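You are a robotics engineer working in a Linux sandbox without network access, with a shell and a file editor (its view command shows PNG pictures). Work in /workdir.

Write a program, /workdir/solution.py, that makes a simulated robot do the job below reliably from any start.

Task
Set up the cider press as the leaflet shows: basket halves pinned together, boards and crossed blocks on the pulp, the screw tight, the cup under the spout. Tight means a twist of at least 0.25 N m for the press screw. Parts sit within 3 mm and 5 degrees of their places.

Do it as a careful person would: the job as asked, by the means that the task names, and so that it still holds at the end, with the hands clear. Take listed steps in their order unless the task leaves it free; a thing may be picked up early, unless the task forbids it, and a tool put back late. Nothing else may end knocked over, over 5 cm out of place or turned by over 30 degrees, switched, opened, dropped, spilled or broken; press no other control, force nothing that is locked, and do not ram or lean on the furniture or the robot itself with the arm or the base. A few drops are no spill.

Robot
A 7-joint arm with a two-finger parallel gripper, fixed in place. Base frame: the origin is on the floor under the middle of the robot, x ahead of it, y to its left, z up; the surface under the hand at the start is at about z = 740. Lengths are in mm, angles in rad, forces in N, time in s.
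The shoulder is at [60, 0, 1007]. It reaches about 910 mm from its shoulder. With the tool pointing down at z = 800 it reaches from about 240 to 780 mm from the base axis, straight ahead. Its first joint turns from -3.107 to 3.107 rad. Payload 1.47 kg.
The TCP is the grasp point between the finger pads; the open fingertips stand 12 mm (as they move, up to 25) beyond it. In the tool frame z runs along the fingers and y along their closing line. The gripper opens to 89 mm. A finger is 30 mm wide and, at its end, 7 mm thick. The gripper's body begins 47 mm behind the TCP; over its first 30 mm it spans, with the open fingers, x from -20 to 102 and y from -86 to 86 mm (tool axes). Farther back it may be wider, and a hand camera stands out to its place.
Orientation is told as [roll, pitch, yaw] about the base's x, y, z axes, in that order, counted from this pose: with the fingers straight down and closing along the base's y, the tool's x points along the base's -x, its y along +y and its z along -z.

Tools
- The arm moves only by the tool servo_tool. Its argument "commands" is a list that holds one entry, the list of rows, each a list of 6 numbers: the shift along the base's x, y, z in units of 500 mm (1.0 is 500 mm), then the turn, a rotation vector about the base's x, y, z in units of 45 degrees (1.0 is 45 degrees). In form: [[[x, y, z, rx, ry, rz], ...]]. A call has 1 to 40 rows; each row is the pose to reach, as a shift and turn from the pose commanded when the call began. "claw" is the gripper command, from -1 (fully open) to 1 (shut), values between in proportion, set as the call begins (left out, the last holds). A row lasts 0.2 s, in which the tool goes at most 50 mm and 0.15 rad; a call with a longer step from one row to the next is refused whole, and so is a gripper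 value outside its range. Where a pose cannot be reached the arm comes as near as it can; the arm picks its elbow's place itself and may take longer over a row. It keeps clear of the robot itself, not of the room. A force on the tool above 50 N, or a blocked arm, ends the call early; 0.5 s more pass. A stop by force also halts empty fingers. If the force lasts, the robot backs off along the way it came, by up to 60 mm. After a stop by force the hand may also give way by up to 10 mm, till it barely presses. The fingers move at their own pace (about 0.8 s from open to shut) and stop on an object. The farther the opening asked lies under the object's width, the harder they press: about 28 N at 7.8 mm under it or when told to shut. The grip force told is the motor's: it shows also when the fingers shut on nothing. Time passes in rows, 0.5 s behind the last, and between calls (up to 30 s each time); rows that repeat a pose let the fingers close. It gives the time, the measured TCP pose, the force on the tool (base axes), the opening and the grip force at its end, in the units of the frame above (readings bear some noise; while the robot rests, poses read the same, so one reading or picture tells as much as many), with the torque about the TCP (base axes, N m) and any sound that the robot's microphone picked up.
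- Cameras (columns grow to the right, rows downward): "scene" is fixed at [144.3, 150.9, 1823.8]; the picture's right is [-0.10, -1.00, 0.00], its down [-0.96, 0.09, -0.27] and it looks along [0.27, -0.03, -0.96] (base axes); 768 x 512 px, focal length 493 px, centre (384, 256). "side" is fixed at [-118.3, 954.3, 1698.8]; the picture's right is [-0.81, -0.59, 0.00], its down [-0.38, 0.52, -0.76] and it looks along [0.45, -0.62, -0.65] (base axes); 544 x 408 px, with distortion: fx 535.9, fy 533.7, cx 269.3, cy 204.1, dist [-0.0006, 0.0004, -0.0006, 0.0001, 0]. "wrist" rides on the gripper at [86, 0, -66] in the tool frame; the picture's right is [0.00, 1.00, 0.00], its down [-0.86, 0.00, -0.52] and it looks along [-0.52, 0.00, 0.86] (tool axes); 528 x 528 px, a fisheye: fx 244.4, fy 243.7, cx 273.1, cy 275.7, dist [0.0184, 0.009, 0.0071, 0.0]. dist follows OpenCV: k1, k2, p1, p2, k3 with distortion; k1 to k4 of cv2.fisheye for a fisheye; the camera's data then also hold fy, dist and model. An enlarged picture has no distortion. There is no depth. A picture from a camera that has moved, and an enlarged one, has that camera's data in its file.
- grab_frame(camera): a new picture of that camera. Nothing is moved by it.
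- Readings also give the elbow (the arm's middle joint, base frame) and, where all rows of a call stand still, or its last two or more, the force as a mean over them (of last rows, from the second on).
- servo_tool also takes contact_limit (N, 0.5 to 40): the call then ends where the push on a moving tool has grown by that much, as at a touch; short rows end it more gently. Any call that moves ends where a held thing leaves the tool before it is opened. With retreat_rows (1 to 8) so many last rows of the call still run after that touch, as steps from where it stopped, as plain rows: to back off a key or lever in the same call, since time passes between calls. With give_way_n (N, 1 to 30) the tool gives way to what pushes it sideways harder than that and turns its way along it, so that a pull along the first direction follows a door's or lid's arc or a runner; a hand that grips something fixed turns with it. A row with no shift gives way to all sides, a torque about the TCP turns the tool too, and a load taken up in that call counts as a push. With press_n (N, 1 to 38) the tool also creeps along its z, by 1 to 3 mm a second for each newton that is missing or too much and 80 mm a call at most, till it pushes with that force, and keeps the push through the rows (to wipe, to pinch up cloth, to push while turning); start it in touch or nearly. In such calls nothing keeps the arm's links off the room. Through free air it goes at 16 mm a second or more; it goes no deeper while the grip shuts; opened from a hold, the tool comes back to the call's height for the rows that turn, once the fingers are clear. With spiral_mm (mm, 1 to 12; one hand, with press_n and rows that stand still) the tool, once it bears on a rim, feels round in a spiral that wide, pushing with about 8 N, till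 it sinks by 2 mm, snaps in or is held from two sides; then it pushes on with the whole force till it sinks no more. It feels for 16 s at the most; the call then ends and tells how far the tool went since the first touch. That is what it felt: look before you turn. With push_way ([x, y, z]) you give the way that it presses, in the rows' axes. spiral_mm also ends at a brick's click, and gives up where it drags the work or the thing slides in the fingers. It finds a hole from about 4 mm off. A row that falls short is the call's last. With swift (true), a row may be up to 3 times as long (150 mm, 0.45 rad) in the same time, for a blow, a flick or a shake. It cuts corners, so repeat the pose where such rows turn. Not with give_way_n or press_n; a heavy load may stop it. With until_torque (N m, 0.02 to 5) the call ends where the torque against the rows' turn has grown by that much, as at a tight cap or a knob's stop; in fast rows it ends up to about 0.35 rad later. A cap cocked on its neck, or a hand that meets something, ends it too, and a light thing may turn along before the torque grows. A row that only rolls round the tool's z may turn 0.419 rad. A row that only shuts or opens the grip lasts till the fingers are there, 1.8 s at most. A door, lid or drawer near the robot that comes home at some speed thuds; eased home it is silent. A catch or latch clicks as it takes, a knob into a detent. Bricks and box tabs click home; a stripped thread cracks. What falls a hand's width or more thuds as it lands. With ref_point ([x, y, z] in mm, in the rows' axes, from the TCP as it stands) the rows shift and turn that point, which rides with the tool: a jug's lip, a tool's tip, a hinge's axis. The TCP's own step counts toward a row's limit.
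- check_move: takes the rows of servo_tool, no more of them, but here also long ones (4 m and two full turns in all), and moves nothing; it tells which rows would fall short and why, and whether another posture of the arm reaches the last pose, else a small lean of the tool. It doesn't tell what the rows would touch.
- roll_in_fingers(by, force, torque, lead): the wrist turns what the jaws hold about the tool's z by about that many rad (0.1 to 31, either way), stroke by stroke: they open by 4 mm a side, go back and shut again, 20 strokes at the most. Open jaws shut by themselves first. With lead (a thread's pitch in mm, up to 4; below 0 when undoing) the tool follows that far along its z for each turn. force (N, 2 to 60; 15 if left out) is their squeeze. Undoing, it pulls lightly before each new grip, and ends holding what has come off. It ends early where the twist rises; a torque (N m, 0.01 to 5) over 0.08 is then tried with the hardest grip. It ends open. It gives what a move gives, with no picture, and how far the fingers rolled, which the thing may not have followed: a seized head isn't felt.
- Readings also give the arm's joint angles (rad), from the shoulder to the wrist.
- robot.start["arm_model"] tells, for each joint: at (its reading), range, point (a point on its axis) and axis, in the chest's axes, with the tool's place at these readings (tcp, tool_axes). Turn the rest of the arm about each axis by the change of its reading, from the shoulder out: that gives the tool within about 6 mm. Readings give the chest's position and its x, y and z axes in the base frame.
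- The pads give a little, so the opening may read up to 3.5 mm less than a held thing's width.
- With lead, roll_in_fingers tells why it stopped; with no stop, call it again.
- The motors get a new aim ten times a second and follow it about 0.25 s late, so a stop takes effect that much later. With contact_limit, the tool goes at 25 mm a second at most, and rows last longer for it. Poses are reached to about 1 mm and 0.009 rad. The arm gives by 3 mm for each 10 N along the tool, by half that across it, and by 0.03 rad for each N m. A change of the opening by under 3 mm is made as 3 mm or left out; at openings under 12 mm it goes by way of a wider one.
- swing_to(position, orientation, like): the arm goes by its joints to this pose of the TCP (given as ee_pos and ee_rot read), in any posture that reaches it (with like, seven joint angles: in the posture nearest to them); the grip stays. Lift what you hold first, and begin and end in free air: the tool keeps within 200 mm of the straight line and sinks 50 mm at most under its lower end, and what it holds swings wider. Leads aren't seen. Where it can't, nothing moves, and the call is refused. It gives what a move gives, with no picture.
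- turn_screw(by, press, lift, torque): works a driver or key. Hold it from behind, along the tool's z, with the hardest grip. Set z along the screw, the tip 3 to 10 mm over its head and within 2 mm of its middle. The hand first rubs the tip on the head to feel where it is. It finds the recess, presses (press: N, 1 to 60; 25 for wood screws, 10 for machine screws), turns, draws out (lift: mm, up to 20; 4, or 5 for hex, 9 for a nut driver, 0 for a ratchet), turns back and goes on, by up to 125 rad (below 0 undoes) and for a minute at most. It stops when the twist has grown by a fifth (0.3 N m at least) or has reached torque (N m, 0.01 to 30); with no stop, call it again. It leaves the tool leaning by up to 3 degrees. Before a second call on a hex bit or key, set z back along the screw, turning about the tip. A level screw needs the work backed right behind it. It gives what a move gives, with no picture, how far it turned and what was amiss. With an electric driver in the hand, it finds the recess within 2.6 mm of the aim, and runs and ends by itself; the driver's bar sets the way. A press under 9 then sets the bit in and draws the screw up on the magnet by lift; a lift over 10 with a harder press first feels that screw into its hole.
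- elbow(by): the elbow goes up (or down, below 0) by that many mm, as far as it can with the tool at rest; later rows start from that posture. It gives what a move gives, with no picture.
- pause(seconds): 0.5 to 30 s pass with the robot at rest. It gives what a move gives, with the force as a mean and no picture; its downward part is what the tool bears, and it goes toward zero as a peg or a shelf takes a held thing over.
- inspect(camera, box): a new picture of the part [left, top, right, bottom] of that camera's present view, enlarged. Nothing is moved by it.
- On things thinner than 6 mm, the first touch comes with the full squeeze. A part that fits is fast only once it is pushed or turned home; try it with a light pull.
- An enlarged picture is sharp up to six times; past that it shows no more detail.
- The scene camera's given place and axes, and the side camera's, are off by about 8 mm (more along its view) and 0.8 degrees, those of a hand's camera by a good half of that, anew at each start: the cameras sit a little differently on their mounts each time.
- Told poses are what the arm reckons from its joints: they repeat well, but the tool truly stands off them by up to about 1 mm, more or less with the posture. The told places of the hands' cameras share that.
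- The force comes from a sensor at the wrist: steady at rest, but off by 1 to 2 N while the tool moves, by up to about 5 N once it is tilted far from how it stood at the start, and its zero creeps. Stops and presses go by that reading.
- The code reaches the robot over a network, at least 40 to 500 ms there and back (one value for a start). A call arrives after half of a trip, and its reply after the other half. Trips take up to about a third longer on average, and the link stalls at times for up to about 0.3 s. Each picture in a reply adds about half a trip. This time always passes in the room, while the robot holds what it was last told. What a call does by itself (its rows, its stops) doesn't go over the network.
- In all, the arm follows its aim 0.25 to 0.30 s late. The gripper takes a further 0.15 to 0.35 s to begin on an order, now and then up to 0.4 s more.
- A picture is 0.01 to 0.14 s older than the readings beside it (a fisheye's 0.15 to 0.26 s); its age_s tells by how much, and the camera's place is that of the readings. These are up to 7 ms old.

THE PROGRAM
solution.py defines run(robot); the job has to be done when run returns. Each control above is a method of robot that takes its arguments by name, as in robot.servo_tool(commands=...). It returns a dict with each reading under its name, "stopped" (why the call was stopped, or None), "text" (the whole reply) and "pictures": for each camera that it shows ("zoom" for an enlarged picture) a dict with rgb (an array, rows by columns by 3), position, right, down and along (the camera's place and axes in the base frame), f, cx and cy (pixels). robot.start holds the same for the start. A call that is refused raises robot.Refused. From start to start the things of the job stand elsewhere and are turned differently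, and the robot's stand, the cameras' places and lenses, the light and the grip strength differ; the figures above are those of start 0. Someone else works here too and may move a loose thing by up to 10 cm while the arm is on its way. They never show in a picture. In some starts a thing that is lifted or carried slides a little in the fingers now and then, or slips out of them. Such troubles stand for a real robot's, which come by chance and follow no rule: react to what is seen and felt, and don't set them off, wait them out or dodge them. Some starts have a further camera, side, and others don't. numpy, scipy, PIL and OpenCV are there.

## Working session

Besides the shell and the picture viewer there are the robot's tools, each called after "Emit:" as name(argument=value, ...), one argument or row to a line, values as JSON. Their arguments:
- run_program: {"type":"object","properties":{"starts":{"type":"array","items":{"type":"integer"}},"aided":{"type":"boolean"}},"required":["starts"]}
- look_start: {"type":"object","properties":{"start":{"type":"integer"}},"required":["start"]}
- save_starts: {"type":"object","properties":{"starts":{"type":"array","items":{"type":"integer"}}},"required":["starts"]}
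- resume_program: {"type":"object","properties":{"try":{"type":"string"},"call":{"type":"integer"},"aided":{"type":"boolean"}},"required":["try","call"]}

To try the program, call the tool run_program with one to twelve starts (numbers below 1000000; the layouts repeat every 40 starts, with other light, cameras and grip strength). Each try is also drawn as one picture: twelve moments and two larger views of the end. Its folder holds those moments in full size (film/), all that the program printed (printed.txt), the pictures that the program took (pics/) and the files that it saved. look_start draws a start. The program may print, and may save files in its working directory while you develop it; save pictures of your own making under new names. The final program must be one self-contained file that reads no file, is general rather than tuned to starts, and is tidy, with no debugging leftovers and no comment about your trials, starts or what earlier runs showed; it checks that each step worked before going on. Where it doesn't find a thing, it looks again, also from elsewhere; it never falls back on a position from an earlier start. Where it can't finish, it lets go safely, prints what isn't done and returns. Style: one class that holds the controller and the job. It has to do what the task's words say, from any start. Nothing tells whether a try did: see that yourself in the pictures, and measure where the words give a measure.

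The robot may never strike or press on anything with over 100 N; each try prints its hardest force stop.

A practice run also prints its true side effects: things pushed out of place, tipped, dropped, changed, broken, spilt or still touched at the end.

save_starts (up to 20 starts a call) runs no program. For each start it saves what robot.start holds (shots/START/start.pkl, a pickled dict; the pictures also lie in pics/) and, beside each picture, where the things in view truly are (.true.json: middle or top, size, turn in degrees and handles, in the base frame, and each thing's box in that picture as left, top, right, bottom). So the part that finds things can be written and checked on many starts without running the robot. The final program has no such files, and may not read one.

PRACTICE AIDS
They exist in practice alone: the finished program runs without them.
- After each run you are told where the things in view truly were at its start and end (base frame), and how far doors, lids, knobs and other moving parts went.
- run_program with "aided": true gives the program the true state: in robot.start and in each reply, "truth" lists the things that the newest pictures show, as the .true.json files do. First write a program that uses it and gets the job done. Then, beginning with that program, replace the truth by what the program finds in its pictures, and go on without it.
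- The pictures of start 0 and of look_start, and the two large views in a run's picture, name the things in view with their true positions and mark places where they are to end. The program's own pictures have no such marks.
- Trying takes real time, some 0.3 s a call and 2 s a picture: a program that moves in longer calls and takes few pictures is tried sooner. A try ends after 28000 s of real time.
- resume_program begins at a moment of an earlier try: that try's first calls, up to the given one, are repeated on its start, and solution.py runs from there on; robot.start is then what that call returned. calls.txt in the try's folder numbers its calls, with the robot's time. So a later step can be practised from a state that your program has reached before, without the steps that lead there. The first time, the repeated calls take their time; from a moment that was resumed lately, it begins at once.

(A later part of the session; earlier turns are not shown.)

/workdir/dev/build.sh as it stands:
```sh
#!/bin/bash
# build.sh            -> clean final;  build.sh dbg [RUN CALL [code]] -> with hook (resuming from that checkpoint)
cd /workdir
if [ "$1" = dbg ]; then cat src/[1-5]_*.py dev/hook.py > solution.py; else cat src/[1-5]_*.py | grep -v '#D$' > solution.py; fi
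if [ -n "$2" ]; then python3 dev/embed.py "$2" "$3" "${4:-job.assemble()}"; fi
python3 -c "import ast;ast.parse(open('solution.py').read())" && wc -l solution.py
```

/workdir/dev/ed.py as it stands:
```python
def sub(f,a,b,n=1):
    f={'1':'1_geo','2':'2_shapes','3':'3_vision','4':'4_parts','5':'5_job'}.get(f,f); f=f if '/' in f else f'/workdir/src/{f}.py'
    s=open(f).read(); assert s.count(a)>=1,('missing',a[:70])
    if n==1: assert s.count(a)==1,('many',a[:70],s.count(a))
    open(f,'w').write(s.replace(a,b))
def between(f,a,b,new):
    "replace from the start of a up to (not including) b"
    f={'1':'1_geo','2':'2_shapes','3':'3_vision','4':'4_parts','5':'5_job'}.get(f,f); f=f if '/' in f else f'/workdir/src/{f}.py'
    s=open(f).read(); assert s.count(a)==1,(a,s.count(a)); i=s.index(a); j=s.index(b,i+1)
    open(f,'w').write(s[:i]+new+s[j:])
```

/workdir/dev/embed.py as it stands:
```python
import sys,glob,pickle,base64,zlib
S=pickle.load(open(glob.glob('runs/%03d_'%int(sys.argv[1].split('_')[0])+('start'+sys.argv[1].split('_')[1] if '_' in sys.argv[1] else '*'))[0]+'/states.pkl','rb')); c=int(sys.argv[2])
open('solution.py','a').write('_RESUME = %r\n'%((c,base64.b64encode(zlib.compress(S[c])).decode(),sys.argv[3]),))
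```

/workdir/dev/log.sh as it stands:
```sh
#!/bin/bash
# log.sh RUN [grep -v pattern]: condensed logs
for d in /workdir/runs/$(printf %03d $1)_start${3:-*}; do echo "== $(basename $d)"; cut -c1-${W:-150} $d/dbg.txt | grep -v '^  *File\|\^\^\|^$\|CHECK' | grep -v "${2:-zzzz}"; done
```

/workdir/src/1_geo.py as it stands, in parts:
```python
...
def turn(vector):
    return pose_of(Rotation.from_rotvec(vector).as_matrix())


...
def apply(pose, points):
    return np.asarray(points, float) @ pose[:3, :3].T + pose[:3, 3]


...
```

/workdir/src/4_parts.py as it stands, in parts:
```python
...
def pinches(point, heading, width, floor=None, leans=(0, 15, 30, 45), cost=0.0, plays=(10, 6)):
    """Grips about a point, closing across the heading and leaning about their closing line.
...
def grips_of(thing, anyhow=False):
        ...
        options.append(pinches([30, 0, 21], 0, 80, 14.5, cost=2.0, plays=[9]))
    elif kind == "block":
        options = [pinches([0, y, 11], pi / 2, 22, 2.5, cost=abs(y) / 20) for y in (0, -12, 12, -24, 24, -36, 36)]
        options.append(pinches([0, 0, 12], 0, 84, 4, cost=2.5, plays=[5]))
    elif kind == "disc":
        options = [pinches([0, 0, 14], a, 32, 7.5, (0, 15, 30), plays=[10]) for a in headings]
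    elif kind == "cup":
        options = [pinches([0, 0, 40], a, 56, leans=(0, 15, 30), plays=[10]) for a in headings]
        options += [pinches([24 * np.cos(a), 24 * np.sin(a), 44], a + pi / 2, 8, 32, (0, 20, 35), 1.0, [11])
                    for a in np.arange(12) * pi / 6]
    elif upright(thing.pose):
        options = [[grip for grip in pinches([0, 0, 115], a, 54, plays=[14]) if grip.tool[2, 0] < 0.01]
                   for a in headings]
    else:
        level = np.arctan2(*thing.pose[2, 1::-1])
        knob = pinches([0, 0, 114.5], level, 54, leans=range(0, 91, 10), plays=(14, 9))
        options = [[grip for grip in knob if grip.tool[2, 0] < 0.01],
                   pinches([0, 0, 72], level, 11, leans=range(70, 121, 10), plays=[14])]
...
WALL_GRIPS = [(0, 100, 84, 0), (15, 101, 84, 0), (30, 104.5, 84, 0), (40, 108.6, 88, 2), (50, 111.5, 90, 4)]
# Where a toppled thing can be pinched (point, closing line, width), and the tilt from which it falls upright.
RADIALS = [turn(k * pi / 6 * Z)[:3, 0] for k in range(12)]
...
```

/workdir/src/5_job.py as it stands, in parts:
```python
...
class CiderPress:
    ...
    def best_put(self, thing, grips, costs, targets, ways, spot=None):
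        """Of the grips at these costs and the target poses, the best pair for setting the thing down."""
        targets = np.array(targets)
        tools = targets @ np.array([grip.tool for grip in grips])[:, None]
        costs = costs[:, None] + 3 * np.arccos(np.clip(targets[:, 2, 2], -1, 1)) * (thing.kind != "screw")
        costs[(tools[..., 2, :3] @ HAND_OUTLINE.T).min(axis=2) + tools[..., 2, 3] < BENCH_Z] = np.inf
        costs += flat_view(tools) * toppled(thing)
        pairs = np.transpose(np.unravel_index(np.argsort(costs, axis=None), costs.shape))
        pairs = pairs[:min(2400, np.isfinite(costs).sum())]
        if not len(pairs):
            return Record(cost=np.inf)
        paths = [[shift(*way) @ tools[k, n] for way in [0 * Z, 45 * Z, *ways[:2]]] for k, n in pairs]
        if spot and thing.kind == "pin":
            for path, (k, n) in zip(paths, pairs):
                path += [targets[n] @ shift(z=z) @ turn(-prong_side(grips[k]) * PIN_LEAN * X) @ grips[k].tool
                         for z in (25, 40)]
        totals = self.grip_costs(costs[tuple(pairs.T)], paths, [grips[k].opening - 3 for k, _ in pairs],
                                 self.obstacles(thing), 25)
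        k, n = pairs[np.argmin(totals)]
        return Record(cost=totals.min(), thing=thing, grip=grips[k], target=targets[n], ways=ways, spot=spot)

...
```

```bash
cd /workdir/dev; python3 - <<'EOF1'
from ed import *
sub('4','''        options += [pinches([24 * np.cos(a), 24 * np.sin(a), 44], a + pi / 2, 8, 32, (0, 20, 35), 1.0, [11])
                    for a in np.arange(12) * pi / 6]''','''        options += [pinches(apply(turn(a * Z), [24, 0, z]), a + pi / 2, 8, floor, [lean], 1.0, [play])
                    for a in np.arange(12) * pi / 6 for lean, z, floor, play in CUP_GRIPS]''')
sub('4','''# Where a toppled thing can be pinched''','''CUP_GRIPS = [(0, 44, 32, 11), (18, 44, 32, 11), (29, 50, 34, 8)]
# Where a toppled thing can be pinched''')
sub('5','''        pairs = pairs[:min(2400, np.isfinite(costs).sum())]
        if not len(pairs):
            return Record(cost=np.inf)
''','''        pairs = pairs[:np.isfinite(costs).sum()]
        if not len(pairs):
            return Record(cost=np.inf)
        hands = [[grips[k].opening, *np.rint(50 * tools[k, n].ravel())] for k, n in pairs]
        pairs = pairs[np.sort(np.unique(hands, axis=0, return_index=True)[1])[:2400]]
''')
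EOF1
export OMP_NUM_THREADS=1; (python3 plansim.py $(seq 0 19) > /tmp/p1.txt 2>&1 &  python3 plansim.py $(seq 20 39) > /tmp/p2.txt 2>&1; wait); cat /tmp/p1.txt /tmp/p2.txt | cut -c1-250
```

```text
0 0 0 10 0 0 0 0 0 blo3.2/15 15 0 scr5.1/80STAGE scr1.9/60 cup3.6/0 t30
1 30 15 pin3.8/30 0 0 0 0 0 blo5.6/15 15 0 scr1.1/0 0 t11
2 0 0 0 0 0 0 0 0 0 15 0 scr2.7/60 0 t12
3 30 15 pin3.8/40 0 0 0 0 0 0 15 0 scr1.6/0 15 t9
4 15 0 pin3.5/40 10 0 0 15 0 blo3.3/15 blo3.3/30 0 scr1.1/0 15 t10
5 0 0 pin5.1/40 0 0 0 0 0 blo3.7/15 15 0 scr1.1/0 0 t12
6 0 0 0 0 0 0 0 0 blo5.7/15 0 0 scr5.6/20 0 t12
7 bas4.3/40 bas3.8/40 10 10 0 0 0 0 15 15 0 scr5.5/80STAGE scr1.9/60 0 t32
8 15 30 0 0 0 0 0 0 15 15 0 scr1.6/40 0 t11
9 bas4.1/40 30 pin3.5/30 10 15 0 0 0 15 0 0 scr1.9/15 0 t11
10 15 15 20 10 0 0 0 0 30 15 0 scr4.7/80STAGE scr1.5/30 0 t26
11 0 0 0 0 0 0 0 0 blo3.3/15 0 0 scr7.0/78STAGE scr1.9/60 0 t26
12 PULL 30 30 pin3.6/30 10 15 0 0 0 15 15 0 scr1.9/15 0 t9
13 30 0 10 10 0 0 0 0 blo5.6/15 15 0 scr5.4/90STAGE scr2.2/50 0 t28
14 15 15 0 0 0 0 0 0 0 15 0 scr6.1/70STAGE scr1.8/50 0 t24
15 early-board boa8.1/15STAGE 30 0 0 0 0 boa5.3/15STAGE 0 0 0 blo5.6/15 15 0 scr2.5/60 0 t14
16 30 0 10 0 15 0 0 0 blo4.0/0 15 0 scr2.2/60 15 t12
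17 30 30 10 20 0 0 0 0 blo5.8/15 15 0 scr3.8/60 0 t9
18 early-block blo4.3/15STAGE 15 0 10 0 15 0 0 0 15 15 0 scr4.7/60 15 t17
19 15 0 pin4.6/40 10 0 0 0 0 15 15 0 scr1.4/0 0 t10
20 30 bas4.9/40STAGE 15 20 10 0 0 0 0 15 15 0 scr1.9/50 0 t13
21 0 0 10 10 0 0 0 0 15 30 0 scr2.1/60 0 t14
22 0 0 0 0 0 0 0 0 blo3.4/15 15 0 scr2.5/60 0 t13
23 early-block 0STAGE PULL bas4.1/40 15 10 10 0 0 0 0 blo6.3/30 blo5.6/15 0 scr5.8/90STAGE scr1.9/60 0 t33
24 15 0 0 0 0 0 0 0 15 0 0 scr5.2/80STAGE scr1.8/50 0 t27
25 30 15 pin3.8/40 0 0 0 0 0 blo5.6/15 15 0 scr1.1/0 0 t10
26 0 0 10 0 0 0 0 0 15 15 0 scr5.1/70 0 t12
27 early-block blo5.1/0STAGE early-block blo5.9/15STAGE PULL 30 15 20 20 0 boa5.6/0STAGE boa3.7/30 0 0 blo5.7/15 15 15 scr5.1/90STAGE scr1.7/50 0 t40
28 15 15 pin3.8/40 10 boa4.3/30 0 0 0 blo5.6/15 15 0 scr2.0/15 15 t10
29 30 15 10 0 15 0 0 15 blo3.3/0 15 0 scr1.9/50 15 t11
30 15 30 10 10 15 0 0 0 0 15 0 scr4.9/80STAGE scr1.7/50 0 t30
31 0 0 pin3.6/40 10 0 0 0 0 0 0 0 scr1.3/0 0 t11
32 15 0 pin4.0/40 0 0 0 0 0 0 15 15 scr1.1/0 cup5.0/29 t10
33 0 0 pin4.1/30 0 0 0 0 0 15 0 0 scr1.1/0 0 t10
34 30 15 10 0 15 15 0 0 0 15 0 scr2.0/60 15 t11
35 0 0 pin3.4/30 0 0 0 0 0 0 15 0 scr1.1/0 cup3.5/0 t10
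36 15 15 0 0 0 0 0 0 blo4.6/0 15 0 scr2.6/50 0 t11
37 15 0 0 0 0 0 0 0 0 0 0 scr7.2/90STAGE scr1.9/60 15 t33
38 0 0 0 0 0 0 0 0 0 15 0 scr2.6/60 0 t12
39 early-screw scr9.8/87STAGE 0 0 0 0 0 0 0 0 15 15 0 scr2.6/60 0 t18
```

```bash
cd /workdir; dev/build.sh dbg; python3 -c "import ast;ast.parse(open('solution.py').read())"
```

```text
1969 solution.py
```

Emit:
run_program(
  starts=[52,67,72,63,65,47],
  aided=true,
)

```text
start 52: the program ran to its end; ended at 945 s after 479 calls; force stops 0; side effects: none; picture: runs/025_start52/film.png
truly, at the start (base frame, mm): press stand middle [437.0, 507.0, 824.0], turned -51.0 degrees; basket half middle [306.0, 806.0, 795.0], turned -61.0 degrees; pressing board middle [199.0, 718.0, 753.0], turned 115.0 degrees; basket half middle [730.0, 449.0, 795.0], turned -163.0 degrees; pressing board middle [653.0, 220.0, 753.0], turned 20.0 degrees; pressing block middle [254.0, 368.0, 750.0], turned 55.0 degrees; pressing block middle [162.0, 502.0, 750.0], turned 44.0 degrees; pressing block middle [131.0, 586.0, 750.0], turned -48.0 degrees; pressing block middle [100.0, 642.0, 750.0], turned -11.0 degrees; thrust disc middle [532.0, 310.0, 749.0], turned -123.0 degrees; locking pin middle [455.0, 232.0, 782.0], turned -48.0 degrees; locking pin middle [493.0, 192.0, 782.0], turned -48.0 degrees; juice cup middle [227.0, 554.0, 766.0], turned -24.0 degrees; press screw middle [540.0, 140.0, 801.0], turned -48.0 degrees
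truly, at the end (base frame, mm): press stand middle [417.0, 470.0, 824.0], turned -56.0 degrees; basket half middle [474.0, 509.0, 879.0], turned -55.0 degrees; pressing board middle [417.0, 470.0, 912.0], turned 124.0 degrees; basket half middle [411.0, 465.0, 879.0], turned 125.0 degrees; pressing board middle [468.0, 505.0, 912.0], turned -56.0 degrees; pressing block middle [254.0, 368.0, 750.0], turned 55.0 degrees; pressing block middle [162.0, 502.0, 750.0], turned 44.0 degrees; pressing block middle [131.0, 586.0, 750.0], turned -48.0 degrees; pressing block middle [100.0, 642.0, 750.0], turned -11.0 degrees; thrust disc middle [532.0, 310.0, 749.0], turned -123.0 degrees; locking pin middle [489.0, 419.0, 924.0], turned -56.0 degrees; locking pin middle [395.0, 555.0, 924.0], turned 126.0 degrees; juice cup middle [227.0, 554.0, 766.0], turned -24.0 degrees; press screw middle [540.0, 140.0, 801.0], turned -48.0 degrees
Stopped, because no grip was found for the block. Not done: block, block, block, block, disc, screw, cup, tightening the screw.

start 67: the program ran to its end; ended at 1462 s after 602 calls; force stops 0; side effects: none; picture: runs/025_start67/film.png
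truly, at the start (base frame, mm): press stand middle [470.0, 531.0, 824.0], turned -42.0 degrees; basket half middle [318.0, 787.0, 795.0], turned 105.0 degrees; pressing board middle [165.0, 684.0, 753.0], turned 115.0 degrees; basket half middle [689.0, 457.0, 795.0], turned -122.0 degrees; pressing board middle [712.0, 252.0, 753.0], turned 76.0 degrees; pressing block middle [312.0, 396.0, 750.0], turned 78.0 degrees; pressing block middle [247.0, 484.0, 750.0], turned -161.0 degrees; pressing block middle [164.0, 559.0, 750.0], turned 32.0 degrees; pressing block middle [65.0, 629.0, 750.0], turned 7.0 degrees; thrust disc middle [574.0, 306.0, 749.0], turned -32.0 degrees; locking pin middle [415.0, 278.0, 782.0], turned -46.0 degrees; locking pin middle [453.0, 238.0, 782.0], turned -46.0 degrees; juice cup middle [272.0, 577.0, 766.0], turned 71.0 degrees; press screw middle [593.0, 117.0, 758.0], turned 108.0 degrees; pin rack middle [460.0, 231.0, 760.0], turned -46.0 degrees
truly, at the end (base frame, mm): press stand middle [443.0, 495.0, 824.0], turned -42.0 degrees; basket half middle [439.0, 489.0, 879.0], turned 139.0 degrees; pressing board middle [443.0, 494.0, 912.0], turned 138.0 degrees; basket half middle [489.0, 546.0, 879.0], turned -42.0 degrees; pressing board middle [485.0, 539.0, 912.0], turned -42.0 degrees; pressing block middle [483.0, 500.0, 935.0], turned -42.0 degrees; pressing block middle [447.0, 498.0, 955.0], turned 48.0 degrees; pressing block middle [480.0, 537.0, 955.0], turned 49.0 degrees; pressing block middle [445.0, 535.0, 935.0], turned -42.0 degrees; thrust disc middle [464.0, 517.0, 974.0], turned -74.0 degrees; locking pin middle [526.0, 462.0, 924.0], turned -42.0 degrees; locking pin middle [401.0, 572.0, 924.0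], turned -42.0 degrees; juice cup middle [272.0, 577.0, 766.0], turned 71.0 degrees; press screw middle [79.0, 605.0, 758.0], turned 164.0 degrees; pin rack middle [460.0, 231.0, 760.0], turned -46.0 degrees
Stopped, because no grip was found for the screw. Not done: screw, cup, tightening the screw.

start 72: the program ran to its end; ended at 630 s after 260 calls; force stops 0; side effects: none; picture: runs/025_start72/film.png
truly, at the start (base frame, mm): press stand middle [560.0, 123.0, 824.0], turned 90.0 degrees; basket half middle [643.0, 378.0, 795.0], turned -81.0 degrees; pressing board middle [535.0, 396.0, 753.0], turned -86.0 degrees; basket half middle [685.0, -139.0, 795.0], turned 75.0 degrees; pressing board middle [502.0, -210.0, 753.0], turned -27.0 degrees; pressing block middle [375.0, 446.0, 750.0], turned -151.0 degrees; pressing block middle [338.0, 162.0, 750.0], turned -65.0 degrees; pressing block middle [335.0, 253.0, 750.0], turned 65.0 degrees; pressing block middle [299.0, 360.0, 750.0], turned 16.0 degrees; thrust disc middle [350.0, -314.0, 749.0], turned -127.0 degrees; locking pin middle [367.0, -41.0, 782.0], turned -106.0 degrees; locking pin middle [352.0, -94.0, 782.0], turned -106.0 degrees; juice cup middle [359.0, 58.0, 766.0], turned -89.0 degrees; press screw middle [333.0, -161.0, 801.0], turned -106.0 degrees; pin rack middle [349.0, -104.0, 760.0], turned -106.0 degrees
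truly, at the end (base frame, mm): press stand middle [560.0, 123.0, 824.0], turned 90.0 degrees; basket half middle [568.0, 123.0, 879.0], turned -90.0 degrees; pressing board middle [535.0, 396.0, 753.0], turned -86.0 degrees; basket half middle [492.0, 123.0, 879.0], turned 89.0 degrees; pressing board middle [502.0, -210.0, 753.0], turned -27.0 degrees; pressing block middle [375.0, 446.0, 750.0], turned -151.0 degrees; pressing block middle [338.0, 162.0, 750.0], turned -65.0 degrees; pressing block middle [335.0, 253.0, 750.0], turned 65.0 degrees; pressing block middle [299.0, 360.0, 750.0], turned 16.0 degrees; thrust disc middle [350.0, -314.0, 749.0], turned -127.0 degrees; locking pin middle [367.0, -41.0, 782.0], turned -106.0 degrees; locking pin middle [518.0, 207.0, 924.0], turned 90.0 degrees; juice cup middle [359.0, 58.0, 766.0], turned -89.0 degrees; press screw middle [333.0, -161.0, 801.0], turned -106.0 degrees; pin rack middle [349.0, -104.0, 760.0], turned -106.0 degrees
Stopped, because no grip was found for the pin. Not done: pin, pin, board, board, block, block, block, block, disc, screw, cup, tightening the screw.

start 63: the program ran to its end; ended at 1362 s after 706 calls; force stops 0; side effects: none; picture: runs/025_start63/film.png
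truly, at the start (base frame, mm): press stand middle [329.0, 561.0, 824.0], turned -37.0 degrees; basket half middle [190.0, 837.0, 795.0], turned 131.0 degrees; pressing board middle [103.0, 694.0, 753.0], turned -138.0 degrees; basket half middle [594.0, 547.0, 795.0], turned -130.0 degrees; pressing board middle [573.0, 324.0, 753.0], turned 28.0 degrees; pressing block middle [185.0, 404.0, 750.0], turned -112.0 degrees; pressing block middle [110.0, 590.0, 750.0], turned 105.0 degrees; pressing block middle [-43.0, 668.0, 750.0], turned -48.0 degrees; pressing block middle [16.0, 757.0, 750.0], turned 142.0 degrees; thrust disc middle [415.0, 373.0, 749.0], turned -46.0 degrees; locking pin middle [335.0, 289.0, 782.0], turned -47.0 degrees; locking pin middle [372.0, 249.0, 782.0], turned -47.0 degrees; juice cup middle [177.0, 651.0, 766.0], turned -45.0 degrees; press screw middle [491.0, 147.0, 758.0], turned -113.0 degrees; pin rack middle [379.0, 241.0, 760.0], turned -47.0 degrees
truly, at the end (base frame, mm): press stand middle [315.0, 521.0, 824.0], turned -39.0 degrees; basket half middle [311.0, 515.0, 879.0], turned 141.0 degrees; pressing board middle [314.0, 520.0, 912.0], turned 141.0 degrees; basket half middle [358.0, 574.0, 879.0], turned -39.0 degrees; pressing board middle [355.0, 569.0, 912.0], turned -39.0 degrees; pressing block middle [356.0, 529.0, 935.0], turned 141.0 degrees; pressing block middle [315.0, 562.0, 935.0], turned -39.0 degrees; pressing block middle [351.0, 565.0, 955.0], turned -129.0 degrees; pressing block middle [318.0, 525.0, 955.0], turned 51.0 degrees; thrust disc middle [334.0, 545.0, 974.0], turned -25.0 degrees; locking pin middle [398.0, 492.0, 924.0], turned -36.0 degrees; locking pin middle [270.0, 597.0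, 924.0], turned -38.0 degrees; juice cup middle [249.0, 440.0, 782.0], turned 126.0 degrees; press screw middle [334.0, 544.0, 950.0], turned 162.0 degrees; pin rack middle [379.0, 241.0, 760.0], turned -47.0 degrees
The cider press is set up.

start 65: the program ran to its end; ended at 1216 s after 593 calls; force stops 0; side effects: none; picture: runs/025_start65/film.png
truly, at the start (base frame, mm): press stand middle [536.0, 196.0, 824.0], turned -85.0 degrees; basket half middle [574.0, 518.0, 795.0], turned -92.0 degrees; pressing board middle [446.0, 496.0, 753.0], turned -172.0 degrees; basket half middle [830.0, -25.0, 795.0], turned 55.0 degrees; pressing board middle [570.0, -89.0, 753.0], turned -92.0 degrees; pressing block middle [325.0, 199.0, 750.0], turned 54.0 degrees; pressing block middle [395.0, 426.0, 750.0], turned -92.0 degrees; pressing block middle [520.0, 397.0, 750.0], turned 94.0 degrees; pressing block middle [358.0, 583.0, 750.0], turned 99.0 degrees; thrust disc middle [475.0, -30.0, 749.0], turned -87.0 degrees; locking pin middle [363.0, -1.0, 782.0], turned -103.0 degrees; locking pin middle [350.0, -54.0, 782.0], turned -103.0 degrees; juice cup middle [331.0, 340.0, 766.0], turned -55.0 degrees; press screw middle [334.0, -122.0, 801.0], turned -103.0 degrees; pin rack middle [348.0, -64.0, 760.0], turned -103.0 degrees
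truly, at the end (base frame, mm): press stand middle [536.0, 197.0, 824.0], turned -85.0 degrees; basket half middle [604.0, 203.0, 879.0], turned -84.0 degrees; pressing board middle [597.0, 202.0, 912.0], turned -85.0 degrees; basket half middle [528.0, 195.0, 879.0], turned 96.0 degrees; pressing board middle [536.0, 197.0, 912.0], turned 95.0 degrees; pressing block middle [564.0, 225.0, 935.0], turned -86.0 degrees; pressing block middle [568.0, 173.0, 935.0], turned -85.0 degrees; pressing block middle [591.0, 201.0, 955.0], turned -175.0 degrees; pressing block middle [540.0, 197.0, 955.0], turned 5.0 degrees; thrust disc middle [566.0, 199.0, 974.0], turned 8.0 degrees; locking pin middle [573.0, 117.0, 924.0], turned -84.0 degrees; locking pin middle [558.0, 281.0, 924.0], turned 97.0 degrees; juice cup middle [431.0, 186.0, 782.0], turned 42.0 degrees; press screw middle [566.0, 199.0, 950.0], turned -142.0 degrees; pin rack middle [348.0, -64.0, 760.0], turned -103.0 degrees
The cider press is set up.

start 47: the program ran to its end; ended at 626 s after 238 calls; force stops 0; side effects: none; picture: runs/025_start47/film.png
truly, at the start (base frame, mm): press stand middle [647.0, 56.0, 824.0], turned -88.0 degrees; basket half middle [743.0, 288.0, 795.0], turned 74.0 degrees; pressing board middle [607.0, 368.0, 753.0], turned -90.0 degrees; basket half middle [857.0, -223.0, 795.0], turned 99.0 degrees; pressing board middle [628.0, -327.0, 753.0], turned -178.0 degrees; pressing block middle [482.0, 239.0, 750.0], turned 47.0 degrees; pressing block middle [455.0, -44.0, 750.0], turned 8.0 degrees; pressing block middle [504.0, 305.0, 750.0], turned 87.0 degrees; pressing block middle [509.0, 414.0, 750.0], turned -13.0 degrees; thrust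 disc middle [540.0, -218.0, 749.0], turned 90.0 degrees; locking pin middle [431.0, -146.0, 782.0], turned -87.0 degrees; locking pin middle [434.0, -201.0, 782.0], turned -87.0 degrees; juice cup middle [611.0, 252.0, 766.0], turned -93.0 degrees; press screw middle [705.0, -94.0, 765.0], turned 124.0 degrees; pin rack middle [435.0, -211.0, 760.0], turned -87.0 degrees
truly, at the end (base frame, mm): press stand middle [647.0, 56.0, 824.0], turned -88.0 degrees; basket half middle [718.0, 427.0, 775.0], turned -54.0 degrees; pressing board middle [661.0, -220.0, 753.0], turned -90.0 degrees; basket half middle [640.0, 55.0, 879.0], turned 92.0 degrees; pressing board middle [628.0, -327.0, 753.0], turned -178.0 degrees; pressing block middle [482.0, 239.0, 750.0], turned 47.0 degrees; pressing block middle [455.0, -44.0, 750.0], turned 8.0 degrees; pressing block middle [504.0, 305.0, 750.0], turned 87.0 degrees; pressing block middle [509.0, 414.0, 750.0], turned -13.0 degrees; thrust disc middle [540.0, -218.0, 749.0], turned 90.0 degrees; locking pin middle [431.0, -146.0, 782.0], turned -87.0 degrees; locking pin middle [434.0, -201.0, 782.0], turned -87.0 degrees; juice cup middle [611.0, 252.0, 766.0], turned -93.0 degrees; press screw middle [705.0, -94.0, 765.0], turned 121.0 degrees
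Stopped, because no grip was found for the basket half. Not done: basket half, pin, pin, board, board, block, block, block, block, disc, screw, cup, tightening the screw.
```

```bash
cd /workdir; python3 dev/final.py 25; P='track\|held\|bias\|half 0\|cand\|joints\|doubt\|review\|press\|eyes\|bench\|stand\|short\|missing \[\]'; W=140 dev/log.sh 25 "$P" 52 | tail -42
```

```text
47 bas(-1,1,0) bas far pin far pin far boa far boa far blo far blo far blo far blo far dis far scr far cup far
52 bas(-1,1,0) bas(-1,0,0) pin(1,0,0) pin(-1,0,0) boa(-1,0,0) boa(-1,0,0) blo far blo far blo far blo far dis far scr far cup far
63 bas(-1,1,0) bas(0,0,0) pin(-1,0,0) pin(0,0,0 y3) boa(0,0,0) boa(-1,1,0) blo(-2,0,0) blo(-2,1,0) blo(-1,0,0) blo(-1,0,0) dis(-1,0,0) scr(0,0,-13) cup(-1,0,0)
65 bas(0,1,0) bas(0,0,0) pin(1,1,0) pin(0,0,0) boa(-1,0,0) boa(0,0,0) blo(0,1,0) blo(0,1,0) blo(1,1,0) blo(0,0,0) dis(0,1,0) scr(0,1,-13) cup(1,2,0)
67 bas(-1,1,0) bas(0,0,0) pin(1,0,0) pin(-1,1,0) boa(0,1,0) boa(0,2,0) blo(-1,1,0) blo(0,0,0) blo(0,-1,0) blo(-1,1,0) dis(0,1,0) scr far cup far
72 bas(0,0,0) bas(1,0,0) pin far pin(-12,1,0)! boa far boa far blo far blo far blo far blo far dis far scr far cup far
 60    drawn [5.7 7.1 3.6] 5.9
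 62    stop None of 8 [2.8 -6.1 2.3 | 0.9 0.5 0.2] [-0.5 -0.4  0. ]
 69 grip basket half [36.3 -56.3 113.1 | 37.2 12.5 -138.8] 24 1.87 to [0.2 0.0 84.0 | 0.0 0.0 180.0] 
 95 grip basket half [66.8 -4.9 113.1 | 23.5 23.5 -87.8] 24 1.28 to [-0.2 0.0 84.0 | 0.0 0.0 0.0] 
112    stop stopped in row 14: the force on the tool changed b of 19 [0.6 0.2 -8.2 | -0.1 -0.1 0.0] [-0.1  0.2 -3. ]
116    stop stopped in row 15: the force on the tool changed b of 20 [0.4 -0.8 -7.5 | 0.1 -0.2 0.1] [ 0.   0.8 -1.7]
120    stop stopped in row 20: the force on the tool changed b of 20 [-2.3 0.6 -2.5 | 0.2 -0.2 -0.2] [-0.3  0.5 -0.6]
129 grip pin [-0.0 -13.6 44.5 | 23.5 23.5 -87.8] 22 3.38 to [0.0 -83.0 182.0 | 0.0 0.0 90.0] 
148    stop stopped in row 15: the force on the tool changed b of 40 [14.1 0.7 4.7 | -0.3 -12.8 -0.0] [-1.2 -0.1  0. ]
154    stop stopped in row 13: the force on the tool changed b of 40 [16.7 -0.4 0.1 | -0.3 -12.9 -0.1] [0.1 0.3 0.4]
160    stop stopped in row 33: the force on the tool changed b of 40 [5.7 -0.3 -0.1 | -0.4 -3.7 0.1] [-1.2 -0.6  2.3]
166    stop stopped in row 13: the force on the tool changed b of 40 [16.0 -0.6 -0.5 | -0.2 -12.9 0.2] [0.1 0.2 1.7]
172    stop stopped in row 29: the force on the tool changed b of 40 [7.4 -0.2 0.6 | -0.1 -5.8 -0.1] [-2.  -1.3  2.2]
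178    stop stopped in row 13: the force on the tool changed b of 40 [17.4 -0.1 0.5 | -0.3 -13.2 -0.0] [-0.5 -0.1  0.5]
184    stop stopped in row 12: the force on the tool changed b of 40 [17.8 -1.0 0.7 | 0.1 -13.7 -0.3] [ 0.  -0.1  0.9]
190    stop stopped in row 12: the force on the tool changed b of 40 [16.4 -0.6 -0.3 | -0.2 -13.3 -0.3] [-0.7 -0.2  0.6]
196    stop stopped in row 32: the force on the tool changed b of 40 [6.2 0.1 -0.1 | -0.3 -4.2 -0.0] [-1.4 -0.8  2.6]
202    stop stopped in row 12: the force on the tool changed b of 40 [15.9 -0.8 0.2 | -0.2 -13.1 -0.0] [-1.4 -0.3  0.2]
203 SETBACK the pin did not go down into its place
210    stop stopped in row 8: the force on the tool changed by of 8 [0.3 0.1 -0.4 | -0.0 -0.0 -0.1] [-1.2 -0.5  0.2]
217 grip basket half [66.8 -2.9 111.9 | 11.8 11.8 -89.4] 24 1.42 to [0.2 0.0 84.0 | 0.0 0.0 180.0] NUDGE 4.3
239 grip pin [0.0 13.6 44.5 | -23.5 -23.5 -87.8] 22 3.4 to [0.0 -83.0 182.0 | 0.0 0.0 90.0] 
273 grip pin [0.0 8.4 44.0 | -15.7 15.7 89.0] 22 1.75 to [0.0 -83.0 182.0 | 0.0 0.0 90.0] 
293 grip pin [-0.0 -3.8 42.6 | 7.9 7.9 -89.8] 22 1.32 to [0.0 83.0 182.0 | 0.0 0.0 90.0] 
322 grip pin [-0.0 -3.8 42.6 | 7.9 7.9 -89.8] 22 1.63 to [0.0 83.0 182.0 | 0.0 0.0 90.0] 
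342 grip board [30.0 5.8 41.7 | -11.8 11.8 89.4] 24 2.36 to [0.4 0.0 159.0 | 0.0 0.0 0.0] 
346 SETBACK something has been moved near the board
369    identify block 4 [254. 885.   6.] 0.42 133 [249.7 881.5 776.7 | 29.9 62.2 128.3] E(155.4 245.2 32.6) z36.7
372    novel [7.3  6.1  5.28 4.06 3.76 2.94] [-224.  707.] [406. 550.] [531. 410.] [ 796. 1082.]
378    swing refused
387    swing refused
389    identify block 4 [-227.  708.    6.] 0.31 428 [-220.7 730.9 755.2 | 35.1 87.3 -34.9] E(-313.6 81.9 4.8) z15.2
404    identify block 4 [406. 550.   6.] 0.64 62 [426.6 589.8 793.0 | 92.3 3.8 23.9] E(175.6 212.3 42.8) z53.0
407 grip board [30.0 13.2 42.8 | -23.5 23.5 87.8] 24 2.71 to [0.4 0.0 159.0 | 0.0 0.0 0.0] 
431 grip board [30.0 -0.0 38.6 | 0.0 -0.0 90.0] 24 2.26 to [-0.4 0.0 159.0 | 0.0 0.0 180.0] 
457 SETBACK no grip was found for the block
461 SETBACK no grip was found for the block
465 SETBACK no grip was found for the block
469 SETBACK no grip was found for the block
473 SETBACK no grip was found for the block
477 SETBACK no grip was found for the block
479 END time 945.2 real 843 cpu 142
```

```bash
cd /workdir; P='track\|held\|bias\|half 0\|cand\|joints\|doubt\|review\|press\|bench\|stand\|missing \[\]'; W=140 dev/log.sh 25 "$P" 72 | tail -42;  W=140 dev/log.sh 25 "$P" 47 | tail -32
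```

```text
== 025_start72
 13 calibration [-0.22  0.56 -6.28] [ 5.08  3.09 -4.55] [0.98 0.84 0.92 0.84 0.93] [0.37 0.47 0.44 0.48 0.37]
 40 grip basket half [62.8 -23.1 111.9 | 14.1 10.3 -107.0] 24 1.2 to [-0.2 0.0 84.0 | 0.0 0.0 0.0] 
 58    short 0.1 [ 0.2  0.  -0.4] E(0.1 -0.8 0.3) z84.1
 64 grip basket half [66.8 0.0 108.9 | -0.0 -0.0 -90.0] 24 0.74 to [0.2 0.0 84.0 | 0.0 0.0 180.0] 
 82    short 0.9 [ 0.2  0.1 -0.2] E(0.2 1.1 0.6) z84.8
 90 grip pin [0.0 19.5 44.2 | -31.3 -31.3 -86.0] 22 3.98 to [0.0 83.0 182.0 | 0.0 0.0 90.0] 
112    eyes [  0.8  -14.74   0.  ] [-0.6   9.87  0.  ]
117    short 3.0 [-1.5 -0.6  4.6] E(9.4 1.5 1.0) z185.0
125 SETBACK the pin is not in its place
132 grip basket half [66.8 -0.0 108.9 | 0.0 -0.0 90.0] 24 1.0 to [-0.2 0.0 84.0 | 0.0 0.0 0.0] NUDGE 3.1
146    short 0.3 [0.3 0.4 0.3] E(0.4 0.4 0.3) z84.3
152 grip pin [-0.0 -0.0 40.4 | 0.0 -0.0 90.0] 22 1.5 to [0.0 83.0 182.0 | 0.0 0.0 90.0] 
166    short 0.1 [-2.4  0.4  1.7] E(-0.6 -0.1 0.1) z182.1
174 SETBACK the pin is not in its place
179    novel [5.28 4.93 4.71 3.61 3.32 2.94] [ 473. -194.] [445. 174.] [190. 729.] [525. 269.]
190    identify pin 4 [ 472. -195.    6.] 0.33 556 [514.2 -236.7 778.7 | 91.2 -145.7 6.9] E(147.1 -196.0 -5.2) z38.7
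190    identify pin 4 [ 474. -178.   30.] 0.34 546 [492.6 -217.9 787.7 | 143.7 90.1 -2.7] E(125.7 -177.2 3.7) z47.7
199    identify pin 4 [445. 174.   6.] 0.46 493 [414.4 136.1 761.9 | -5.6 -149.6 -97.0] E(47.4 178.9 -21.0) z21.9
199    identify pin 4 [448. 171.  30.] 0.41 132 [442.9 122.2 796.9 | 16.4 -82.0 -17.7] E(-78.1 -84.8 -126.9) z56.9
199    identify pin 4 [457. 165.  88.] 0.46 428 [435.4 119.4 847.6 | -5.2 -167.0 -57.9] E(-83.7 -86.4 -78.0) z107.6
199    identify pin 4 [468. 156. 165.] 0.48 549 [501.5 170.7 933.4 | 91.5 134.2 32.0] E(-16.6 -35.9 7.6) z193.4
199    identify pin 4 [472. 153. 192.] 0.43 591 [505.2 193.7 930.2 | -92.7 -10.5 -145.1] E(-12.0 -13.0 7.1) z190.2
199    identify pin 4 [475. 150. 215.] 0.41 577 [476.6 108.6 986.7 | 64.7 -154.3 -38.2] E(-42.9 -97.7 60.9) z246.7
212    identify pin 4 [189. 731.   6.] 0.28 576 [248.5 713.7 755.6 | 127.5 118.1 44.8] E(-269.8 507.4 -170.1) z15.6
223    identify pin 4 [525. 269.   6.] 0.39 394 [553.6 235.6 752.8 | -9.7 -12.9 -89.9] E(34.5 29.1 -169.3) z12.8
223    identify pin 4 [522. 243.  88.] 0.5 510 [504.3 219.1 855.1 | 95.6 93.2 50.8] E(-13.1 12.1 -70.0) z115.1
223    identify pin 4 [520. 218. 165.] 0.56 526 [520.1 206.8 931.6 | 123.9 -125.6 -3.6] E(1.0 -0.2 5.6) z191.6
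226 grip basket half [66.8 -0.0 108.9 | 0.0 -0.0 90.0] 24 1.0 to [-0.2 0.0 84.0 | 0.0 0.0 0.0] NUDGE 4.2
240    short -0.3 [ 0.4 -0.3  0.6] E(0.9 0.2 -0.3) z83.7
246 SETBACK no grip was found for the pin
250 SETBACK no grip was found for the pin
254 SETBACK no grip was found for the pin
258 SETBACK no grip was found for the pin
260 END time 629.7 real 658 cpu 224
== 025_start47
 15 calibration [1.88 2.96 2.19] [-1.39  2.49 -6.68] [0.97 0.93 0.96 0.88 0.96] [0.62 0.87 0.81 0.94 0.48]
 45 grip basket half [66.8 4.9 113.1 | -23.5 23.5 87.8] 24 2.31 to [806.9 313.1 740.0 | 0.0 0.0 135.0] 
 57    SLIP at [756. 356. 894.] gap 0.0
 57 SETBACK the basket half has slipped out
 64    novel [66.51 10.72  2.37] [692. 352.] [1174. -495.] [1134.  -73.]
 77    identify basket half 4 [692. 353.   6.] 0.86 1906 [757.3 360.5 813.5 | -111.6 38.3 116.4] E(0.3 0.1 0.5) z73.5
 81 grip basket half [2.7 67.6 56.6 | -111.3 10.3 130.7] 21 4.37 to [733.3 354.9 762.2 | 15.6 9.0 0.0] 
 99    stop stopped in row 12: the force on the tool changed b of 12 [0.7 -0.3 -0.9 | -0.4 0.1 -0.1] [0.4 0.4 0.6]
100    short 1.5 [0.4 0.4 0.6] E(1.8 0.3 1.2) z23.8
103 SETBACK the basket half is not where it was
110    novel [40.21 35.2  33.33] [813. 452.] [658. 467.] [708. 557.]
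121    identify basket half 4 [813. 453.   6.] 0.25 1533 [701.6 427.5 861.2 | -102.9 81.9 -16.0] E(30.2 -9.2 38.9) z121.2
134    identify basket half 4 [658. 468.   6.] 0.85 1840 [671.5 399.4 814.0 | -34.8 83.8 21.5] E(1.4 0.2 1.0) z74.0
138 grip basket half [58.4 33.1 116.7 | 19.1 36.9 -52.4] 24 3.81 to [-0.2 0.0 84.0 | 0.0 0.0 0.0] 
157    stop stopped in row 15: the force on the tool changed b of 20 [4.7 0.3 -5.6 | -0.0 -0.0 0.1] [0.1 0.  0.5]
158    short 7.3 [0.1 0.  0.5] E(-0.3 -0.8 0.3) z91.3
161    stop stopped in row 14: the force on the tool changed b of 20 [5.3 0.0 -5.3 | -0.1 -0.1 0.1] [ 0.1 -0.2  0.5]
162    short 7.6 [ 0.1 -0.2  0.5] E(-0.2 0.0 0.2) z91.6
165    stop stopped in row 19: the force on the tool changed b of 19 [0.2 0.8 -0.4 | -0.2 -0.2 0.1] [0.9 0.1 0.5]
166    short 0.1 [0.9 0.1 0.5] E(0.3 0.0 0.1) z84.1
174 grip basket half [66.8 -0.0 108.9 | 0.0 -0.0 90.0] 24 1.0 to [-0.2 0.0 84.0 | 0.0 0.0 0.0] NUDGE 2.0
188    short 0.5 [-0.7  0.4 -0.2] E(-0.4 0.0 0.3) z84.5
194 grip board [30.0 -0.0 38.6 | 0.0 -0.0 90.0] 24 3.63 to [629.1 -220.0 740.0 | 0.0 0.0 0.0] 
212    short 0.2 [ 0.2 -0.3  1.6] E(0.4 -0.1 0.2) z0.2
215 SETBACK no grip was found for the basket half
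220 SETBACK no grip was found for the basket half
224 SETBACK no grip was found for the basket half
228 SETBACK no grip was found for the basket half
232 SETBACK no grip was found for the basket half
236 SETBACK no grip was found for the basket half
238 END time 625.5 real 868 cpu 431
```

```bash
cd /workdir; P='track\|held\|bias\|half 0\|cand\|joints\|doubt\|review\|press\|bench\|stand\|missing \[\]\|short\|eyes\|stop\|route'; W=140 dev/log.sh 25 "$P" 67 | tail -36;  W=140 dev/log.sh 25 "$P" 63 | tail -42; W=140 dev/log.sh 25 "$P" 65 | tail -28;
```

```text
== 025_start67
 16 calibration [-0.27 -3.52  1.06] [-8.64  0.06  2.33] [0.88 0.76 0.91 0.76 0.91] [0.79 0.69 0.59 0.68 0.78]
 65 grip block [0.0 0.0 27.4 | -0.0 -0.0 -90.0] 32 4.71 to [620.0 200.0 740.0 | 0.0 0.0 45.0] 
 91 grip block [0.0 0.0 27.4 | -0.0 -0.0 -90.0] 32 5.29 to [660.0 340.0 740.0 | 0.0 0.0 180.0] 
112    pull [ inf  inf 1.96 2.21 1.32 1.57 1.8  2.73 2.98 2.55]
121    drawn [4.3 5.6 5.3] 6.8
130 grip basket half [66.8 4.9 113.1 | -23.5 23.5 87.8] 24 1.82 to [-0.2 0.0 84.0 | 0.0 0.0 0.0] 
180 grip basket half [51.6 -42.7 113.1 | 32.7 16.9 -121.9] 24 1.92 to [0.2 0.0 84.0 | 0.0 0.0 180.0] 
204 grip pin [-0.0 -8.4 44.0 | 15.7 15.7 -89.0] 22 2.19 to [0.0 83.0 182.0 | 0.0 0.0 90.0] 
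234 grip pin [-0.0 -8.4 44.0 | 15.7 15.7 -89.0] 22 2.03 to [0.0 -83.0 182.0 | 0.0 0.0 90.0] 
263 grip board [30.0 -0.0 38.6 | 0.0 -0.0 90.0] 24 2.08 to [0.4 0.0 159.0 | 0.0 0.0 0.0] 
289 grip board [38.2 0.0 35.3 | 0.0 30.0 0.0] 89 7.83 to [178.2 781.8 740.0 | 0.0 0.0 -45.0] 
311 grip board [30.0 1.8 42.8 | 23.5 23.5 -87.8] 24 4.24 to [-0.4 0.0 159.0 | 0.0 0.0 180.0] 
341 grip block [0.0 0.0 27.4 | -0.0 -0.0 -90.0] 32 2.06 to [0.0 -26.0 185.0 | 0.0 0.0 90.0] 
365 grip block [0.0 0.0 27.4 | -0.0 -0.0 -90.0] 32 2.12 to [0.0 26.0 185.0 | 0.0 0.0 90.0] 
391 grip block [-2.5 0.0 21.3 | -23.5 0.0 178.5] 89 5.7 to [-26.0 0.0 205.0 | 0.0 0.0 0.0] 
414 grip block [0.0 5.2 30.5 | -11.8 11.8 89.4] 32 2.61 to [26.0 0.0 205.0 | 0.0 0.0 0.0] 
440 grip disc [-0.0 -5.6 35.1 | 11.8 11.8 -89.4] 42 1.91 to [0.0 0.0 225.0 | 0.0 0.0 0.0] 
464 grip screw [-9.7 8.2 74.2 | -28.0 -76.5 -33.4] 25 5.52 to [36.6 643.4 746.1 | 53.3 57.9 -3.9] 
491 SETBACK the screw is not where it was
512    identify screw 4 [ 37. 644.   6.] 0.19 541 [6.0 669.4 743.4 | -21.5 -6.2 -112.1] E(-60.0 79.6 43.6) z3.4
515    novel [69.75 25.22  6.34  6.22  5.23  5.02] [ 83. 597.] [-197.  897.] [-82. 867.] [690. 127.]
528    identify screw 4 [ 81. 597.   6.] 0.52 727 [41.5 652.1 745.8 | 86.3 -22.3 88.4] E(0.7 0.5 0.3) z5.8
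541    identify screw 4 [-84. 868.   6.] 0.2 333 [-51.9 841.1 742.6 | -22.8 -29.5 -3.7] E(-159.5 259.8 33.5) z2.6
555    identify screw 4 [692. 125.   6.] 0.22 785 [609.8 183.8 731.9 | 89.1 -63.2 125.8] E(574.4 -463.6 -16.8) z-8.1
558    novel [47.71 29.48 29.08 22.24  3.35  2.41] [103. 562.] [373. 507.] [383. 385.] [478. 625.]
573    identify screw 4 [373. 507.   6.] 0.24 92 [388.0 509.3 877.3 | 173.5 21.1 26.5] E(327.4 -96.9 60.7) z137.3
573    identify screw 4 [367. 510.  30.] 0.57 70 [394.9 501.0 902.6 | -167.1 18.6 -10.5] E(324.7 -92.7 84.8) z162.6
576 SETBACK no grip was found for the screw
582 SETBACK no grip was found for the screw
588 SETBACK no grip was found for the screw
594 SETBACK no grip was found for the screw
600 SETBACK no grip was found for the screw
602 END time 1461.6 real 1263 cpu 239
== 025_start63
 14 calibration [2.43 3.95 0.93] [ 2.54  4.56 10.66] [0.97 0.81 0.95 0.8  0.92] [0.87 0.55 0.55 0.83 0.79]
 38 grip block [0.0 0.0 27.4 | -0.0 -0.0 -90.0] 32 2.64 to [480.0 260.0 740.0 | 0.0 0.0 -45.0] 
 58    pull [ inf  inf  inf  inf 1.38 1.62 1.8  2.93 3.18 2.55]
 66    drawn [2.9 7.7 4. ] 7.2
 75 grip basket half [65.7 -13.8 116.7 | -25.2 34.5 69.2] 24 5.4 to [258.1 800.0 740.0 | 0.0 0.0 180.0] 
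 97 grip basket half [62.8 -23.1 111.9 | 14.1 10.3 -107.0] 24 1.38 to [0.2 0.0 84.0 | 0.0 0.0 180.0] 
121 grip basket half [66.8 4.9 113.1 | -23.5 23.5 87.8] 24 1.28 to [-0.2 0.0 84.0 | 0.0 0.0 0.0] 
175 SETBACK the basket half did not go down into its place
188 grip basket half [62.2 25.0 113.1 | -28.1 20.5 104.9] 24 1.47 to [-0.2 0.0 84.0 | 0.0 0.0 0.0] 
220 grip pin [-0.0 -3.8 42.6 | 7.9 7.9 -89.8] 22 1.48 to [0.0 -83.0 182.0 | 0.0 0.0 90.0] 
249 grip pin [-0.0 -3.8 42.6 | 7.9 7.9 -89.8] 22 1.72 to [0.0 -83.0 182.0 | 0.0 0.0 90.0] 
269 grip pin [-0.0 -3.8 42.6 | 7.9 7.9 -89.8] 22 1.73 to [0.0 -83.0 182.0 | 0.0 0.0 90.0] 
289 grip pin [-0.0 -3.8 42.6 | 7.9 7.9 -89.8] 22 1.39 to [0.0 83.0 182.0 | 0.0 0.0 90.0] 
325 grip pin [-0.0 -3.8 42.6 | 7.9 7.9 -89.8] 22 1.63 to [0.0 83.0 182.0 | 0.0 0.0 90.0] 
345 grip board [30.0 0.0 38.6 | -0.0 -0.0 -90.0] 24 2.31 to [0.4 0.0 159.0 | 0.0 0.0 0.0] 
369 grip board [30.0 -0.0 38.6 | 0.0 -0.0 90.0] 24 2.26 to [-0.4 0.0 159.0 | 0.0 0.0 180.0] 
393 grip block [0.0 0.0 27.4 | -0.0 -0.0 -90.0] 32 2.03 to [0.0 -26.0 185.0 | 0.0 0.0 90.0] 
417 grip block [0.0 0.0 27.4 | -0.0 -0.0 -90.0] 32 2.1 to [0.0 26.0 185.0 | 0.0 0.0 90.0] 
443 grip block [-6.7 0.0 23.5 | -46.6 0.0 173.9] 89 6.25 to [-26.0 0.0 205.0 | 0.0 0.0 0.0] 
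498 SETBACK the block did not go down into its place
523 grip block [-2.5 0.0 21.3 | -23.5 0.0 178.5] 89 6.01 to [26.0 0.0 205.0 | 0.0 0.0 0.0] 
548 grip block [-2.5 0.0 21.3 | -23.5 0.0 178.5] 89 5.77 to [-26.0 0.0 205.0 | 0.0 0.0 0.0] 
575 grip disc [0.0 -0.0 32.0 | 0.0 -0.0 120.0] 42 1.82 to [0.0 0.0 225.0 | 0.0 0.0 0.0] 
599 grip screw [-12.3 -3.8 72.0 | 13.6 -89.2 13.6] 25 6.72 to [583.4 256.6 746.1 | -89.2 21.9 95.9] 
605 SETBACK the fingers met something on their way to the screw
612 grip screw [-12.9 -0.0 72.0 | 0.1 -90.0 0.1] 25 6.68 to [583.5 256.5 746.1 | -89.3 36.9 108.8] 
637 grip screw [-8.5 1.2 119.5 | -4.2 -59.9 -7.3] 63 1.92 to [0.0 0.0 162.0 | 0.0 0.0 0.0] 
668    screw 0.79 [0.0 0.1 161.2 | 0.0 0.0 0.9] E(0.8 -0.4 0.7) z161.2
670    roll None 18.5 [334.2, 544.8, 1022.2]
671    roll the twist at the wrist rose to the torque asked for 7.17 [334.1, 545.1, 1019.0]
675    screw 0.79 [-0.2 0.2 148.7 | 0.0 0.0 20.7] E(1.0 0.7 0.2) z148.7
681 grip cup [12.0 20.8 56.7 | -0.0 -0.0 -30.0] 19 1.92 to [135.0 0.0 16.0 | 0.0 0.0 0.0] 
706 END time 1361.2 real 1285 cpu 104
175 grip basket half [62.8 -23.1 111.9 | 14.1 10.3 -107.0] 24 1.2 to [0.2 0.0 84.0 | 0.0 0.0 180.0] 
201 grip pin [0.0 19.5 44.2 | -31.3 -31.3 -86.0] 22 3.94 to [0.0 -83.0 182.0 | 0.0 0.0 90.0] 
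235 grip pin [-0.0 -0.0 40.4 | 0.0 -0.0 90.0] 22 1.5 to [0.0 -83.0 182.0 | 0.0 0.0 90.0] 
257 grip pin [0.0 0.0 40.4 | -0.0 -0.0 -90.0] 22 1.05 to [0.0 83.0 182.0 | 0.0 0.0 90.0] 
286 grip board [30.0 -0.0 38.6 | 0.0 -0.0 90.0] 24 2.08 to [0.4 0.0 159.0 | 0.0 0.0 0.0] 
311 grip board [30.0 0.0 38.6 | -0.0 -0.0 -90.0] 24 2.26 to [-0.4 0.0 159.0 | 0.0 0.0 180.0] 
325    SLIP at [445. 498. 915.] gap 0.0
325 SETBACK the board has slipped out
330    novel [36.12  5.09  4.16  2.61  2.23] [443. 528.] [ 46. 761.] [1091. -342.] [-17. 658.]
341    identify board 4 [443. 530.   6.] 0.94 967 [433.0 543.4 740.6 | -0.2 -0.3 -78.0] E(-0.5 1.1 0.8) z0.6
344 grip board [30.0 -5.8 41.7 | 11.8 11.8 -89.4] 24 2.56 to [-0.4 0.0 159.0 | 0.0 0.0 180.0] 
372 grip block [0.0 0.0 27.4 | -0.0 -0.0 -90.0] 32 2.14 to [0.0 -26.0 185.0 | 0.0 0.0 90.0] 
396 grip block [-0.0 -0.0 27.4 | 0.0 -0.0 90.0] 32 2.19 to [0.0 26.0 185.0 | 0.0 0.0 90.0] 
420 grip block [-2.5 0.0 21.3 | -23.5 0.0 178.5] 89 5.54 to [26.0 0.0 205.0 | 0.0 0.0 0.0] 
431    SLIP at [495. 392. 999.] gap 20.4
431 SETBACK the block has slipped out
436    novel [50.5   3.02  2.82  2.45  2.11] [463. 438.] [103. 816.] [ 63. 763.] [1048.   83.]
447    identify block 4 [462. 439.   6.] 0.92 412 [473.0 443.1 761.1 | 158.6 85.0 0.3] E(-0.0 1.1 1.1) z21.1
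450 grip block [0.0 -18.8 30.5 | -11.8 11.8 89.4] 32 3.35 to [-26.0 0.0 205.0 | 0.0 0.0 0.0] 
478 grip block [0.0 5.2 30.5 | -11.8 11.8 89.4] 32 2.53 to [26.0 0.0 205.0 | 0.0 0.0 0.0] 
504 grip disc [0.0 0.0 32.0 | -0.0 -0.0 -150.0] 42 1.74 to [0.0 0.0 225.0 | 0.0 0.0 0.0] 
528 grip screw [0.0 0.0 124.9 | -0.0 -0.0 -90.0] 68 1.05 to [0.0 0.0 162.0 | 0.0 0.0 0.0] 
556    screw 0.89 [0.2 0.0 161.1 | 0.0 0.0 30.0] E(-0.0 1.1 0.7) z161.2
558    roll None 18.5 [565.7, 199.4, 1021.9]
559    roll the twist at the wrist rose to the torque asked for 7.0 [565.1, 199.5, 1019.9]
563    screw 0.89 [0.3 -0.4 149.1 | 0.0 0.0 3.0] E(-0.2 1.5 0.7) z149.2
567 grip cup [0.0 24.0 56.7 | 0.0 -0.0 180.0] 19 1.92 to [135.0 0.0 16.0 | 0.0 0.0 0.0] 
593 END time 1215.9 real 1131 cpu 102
```

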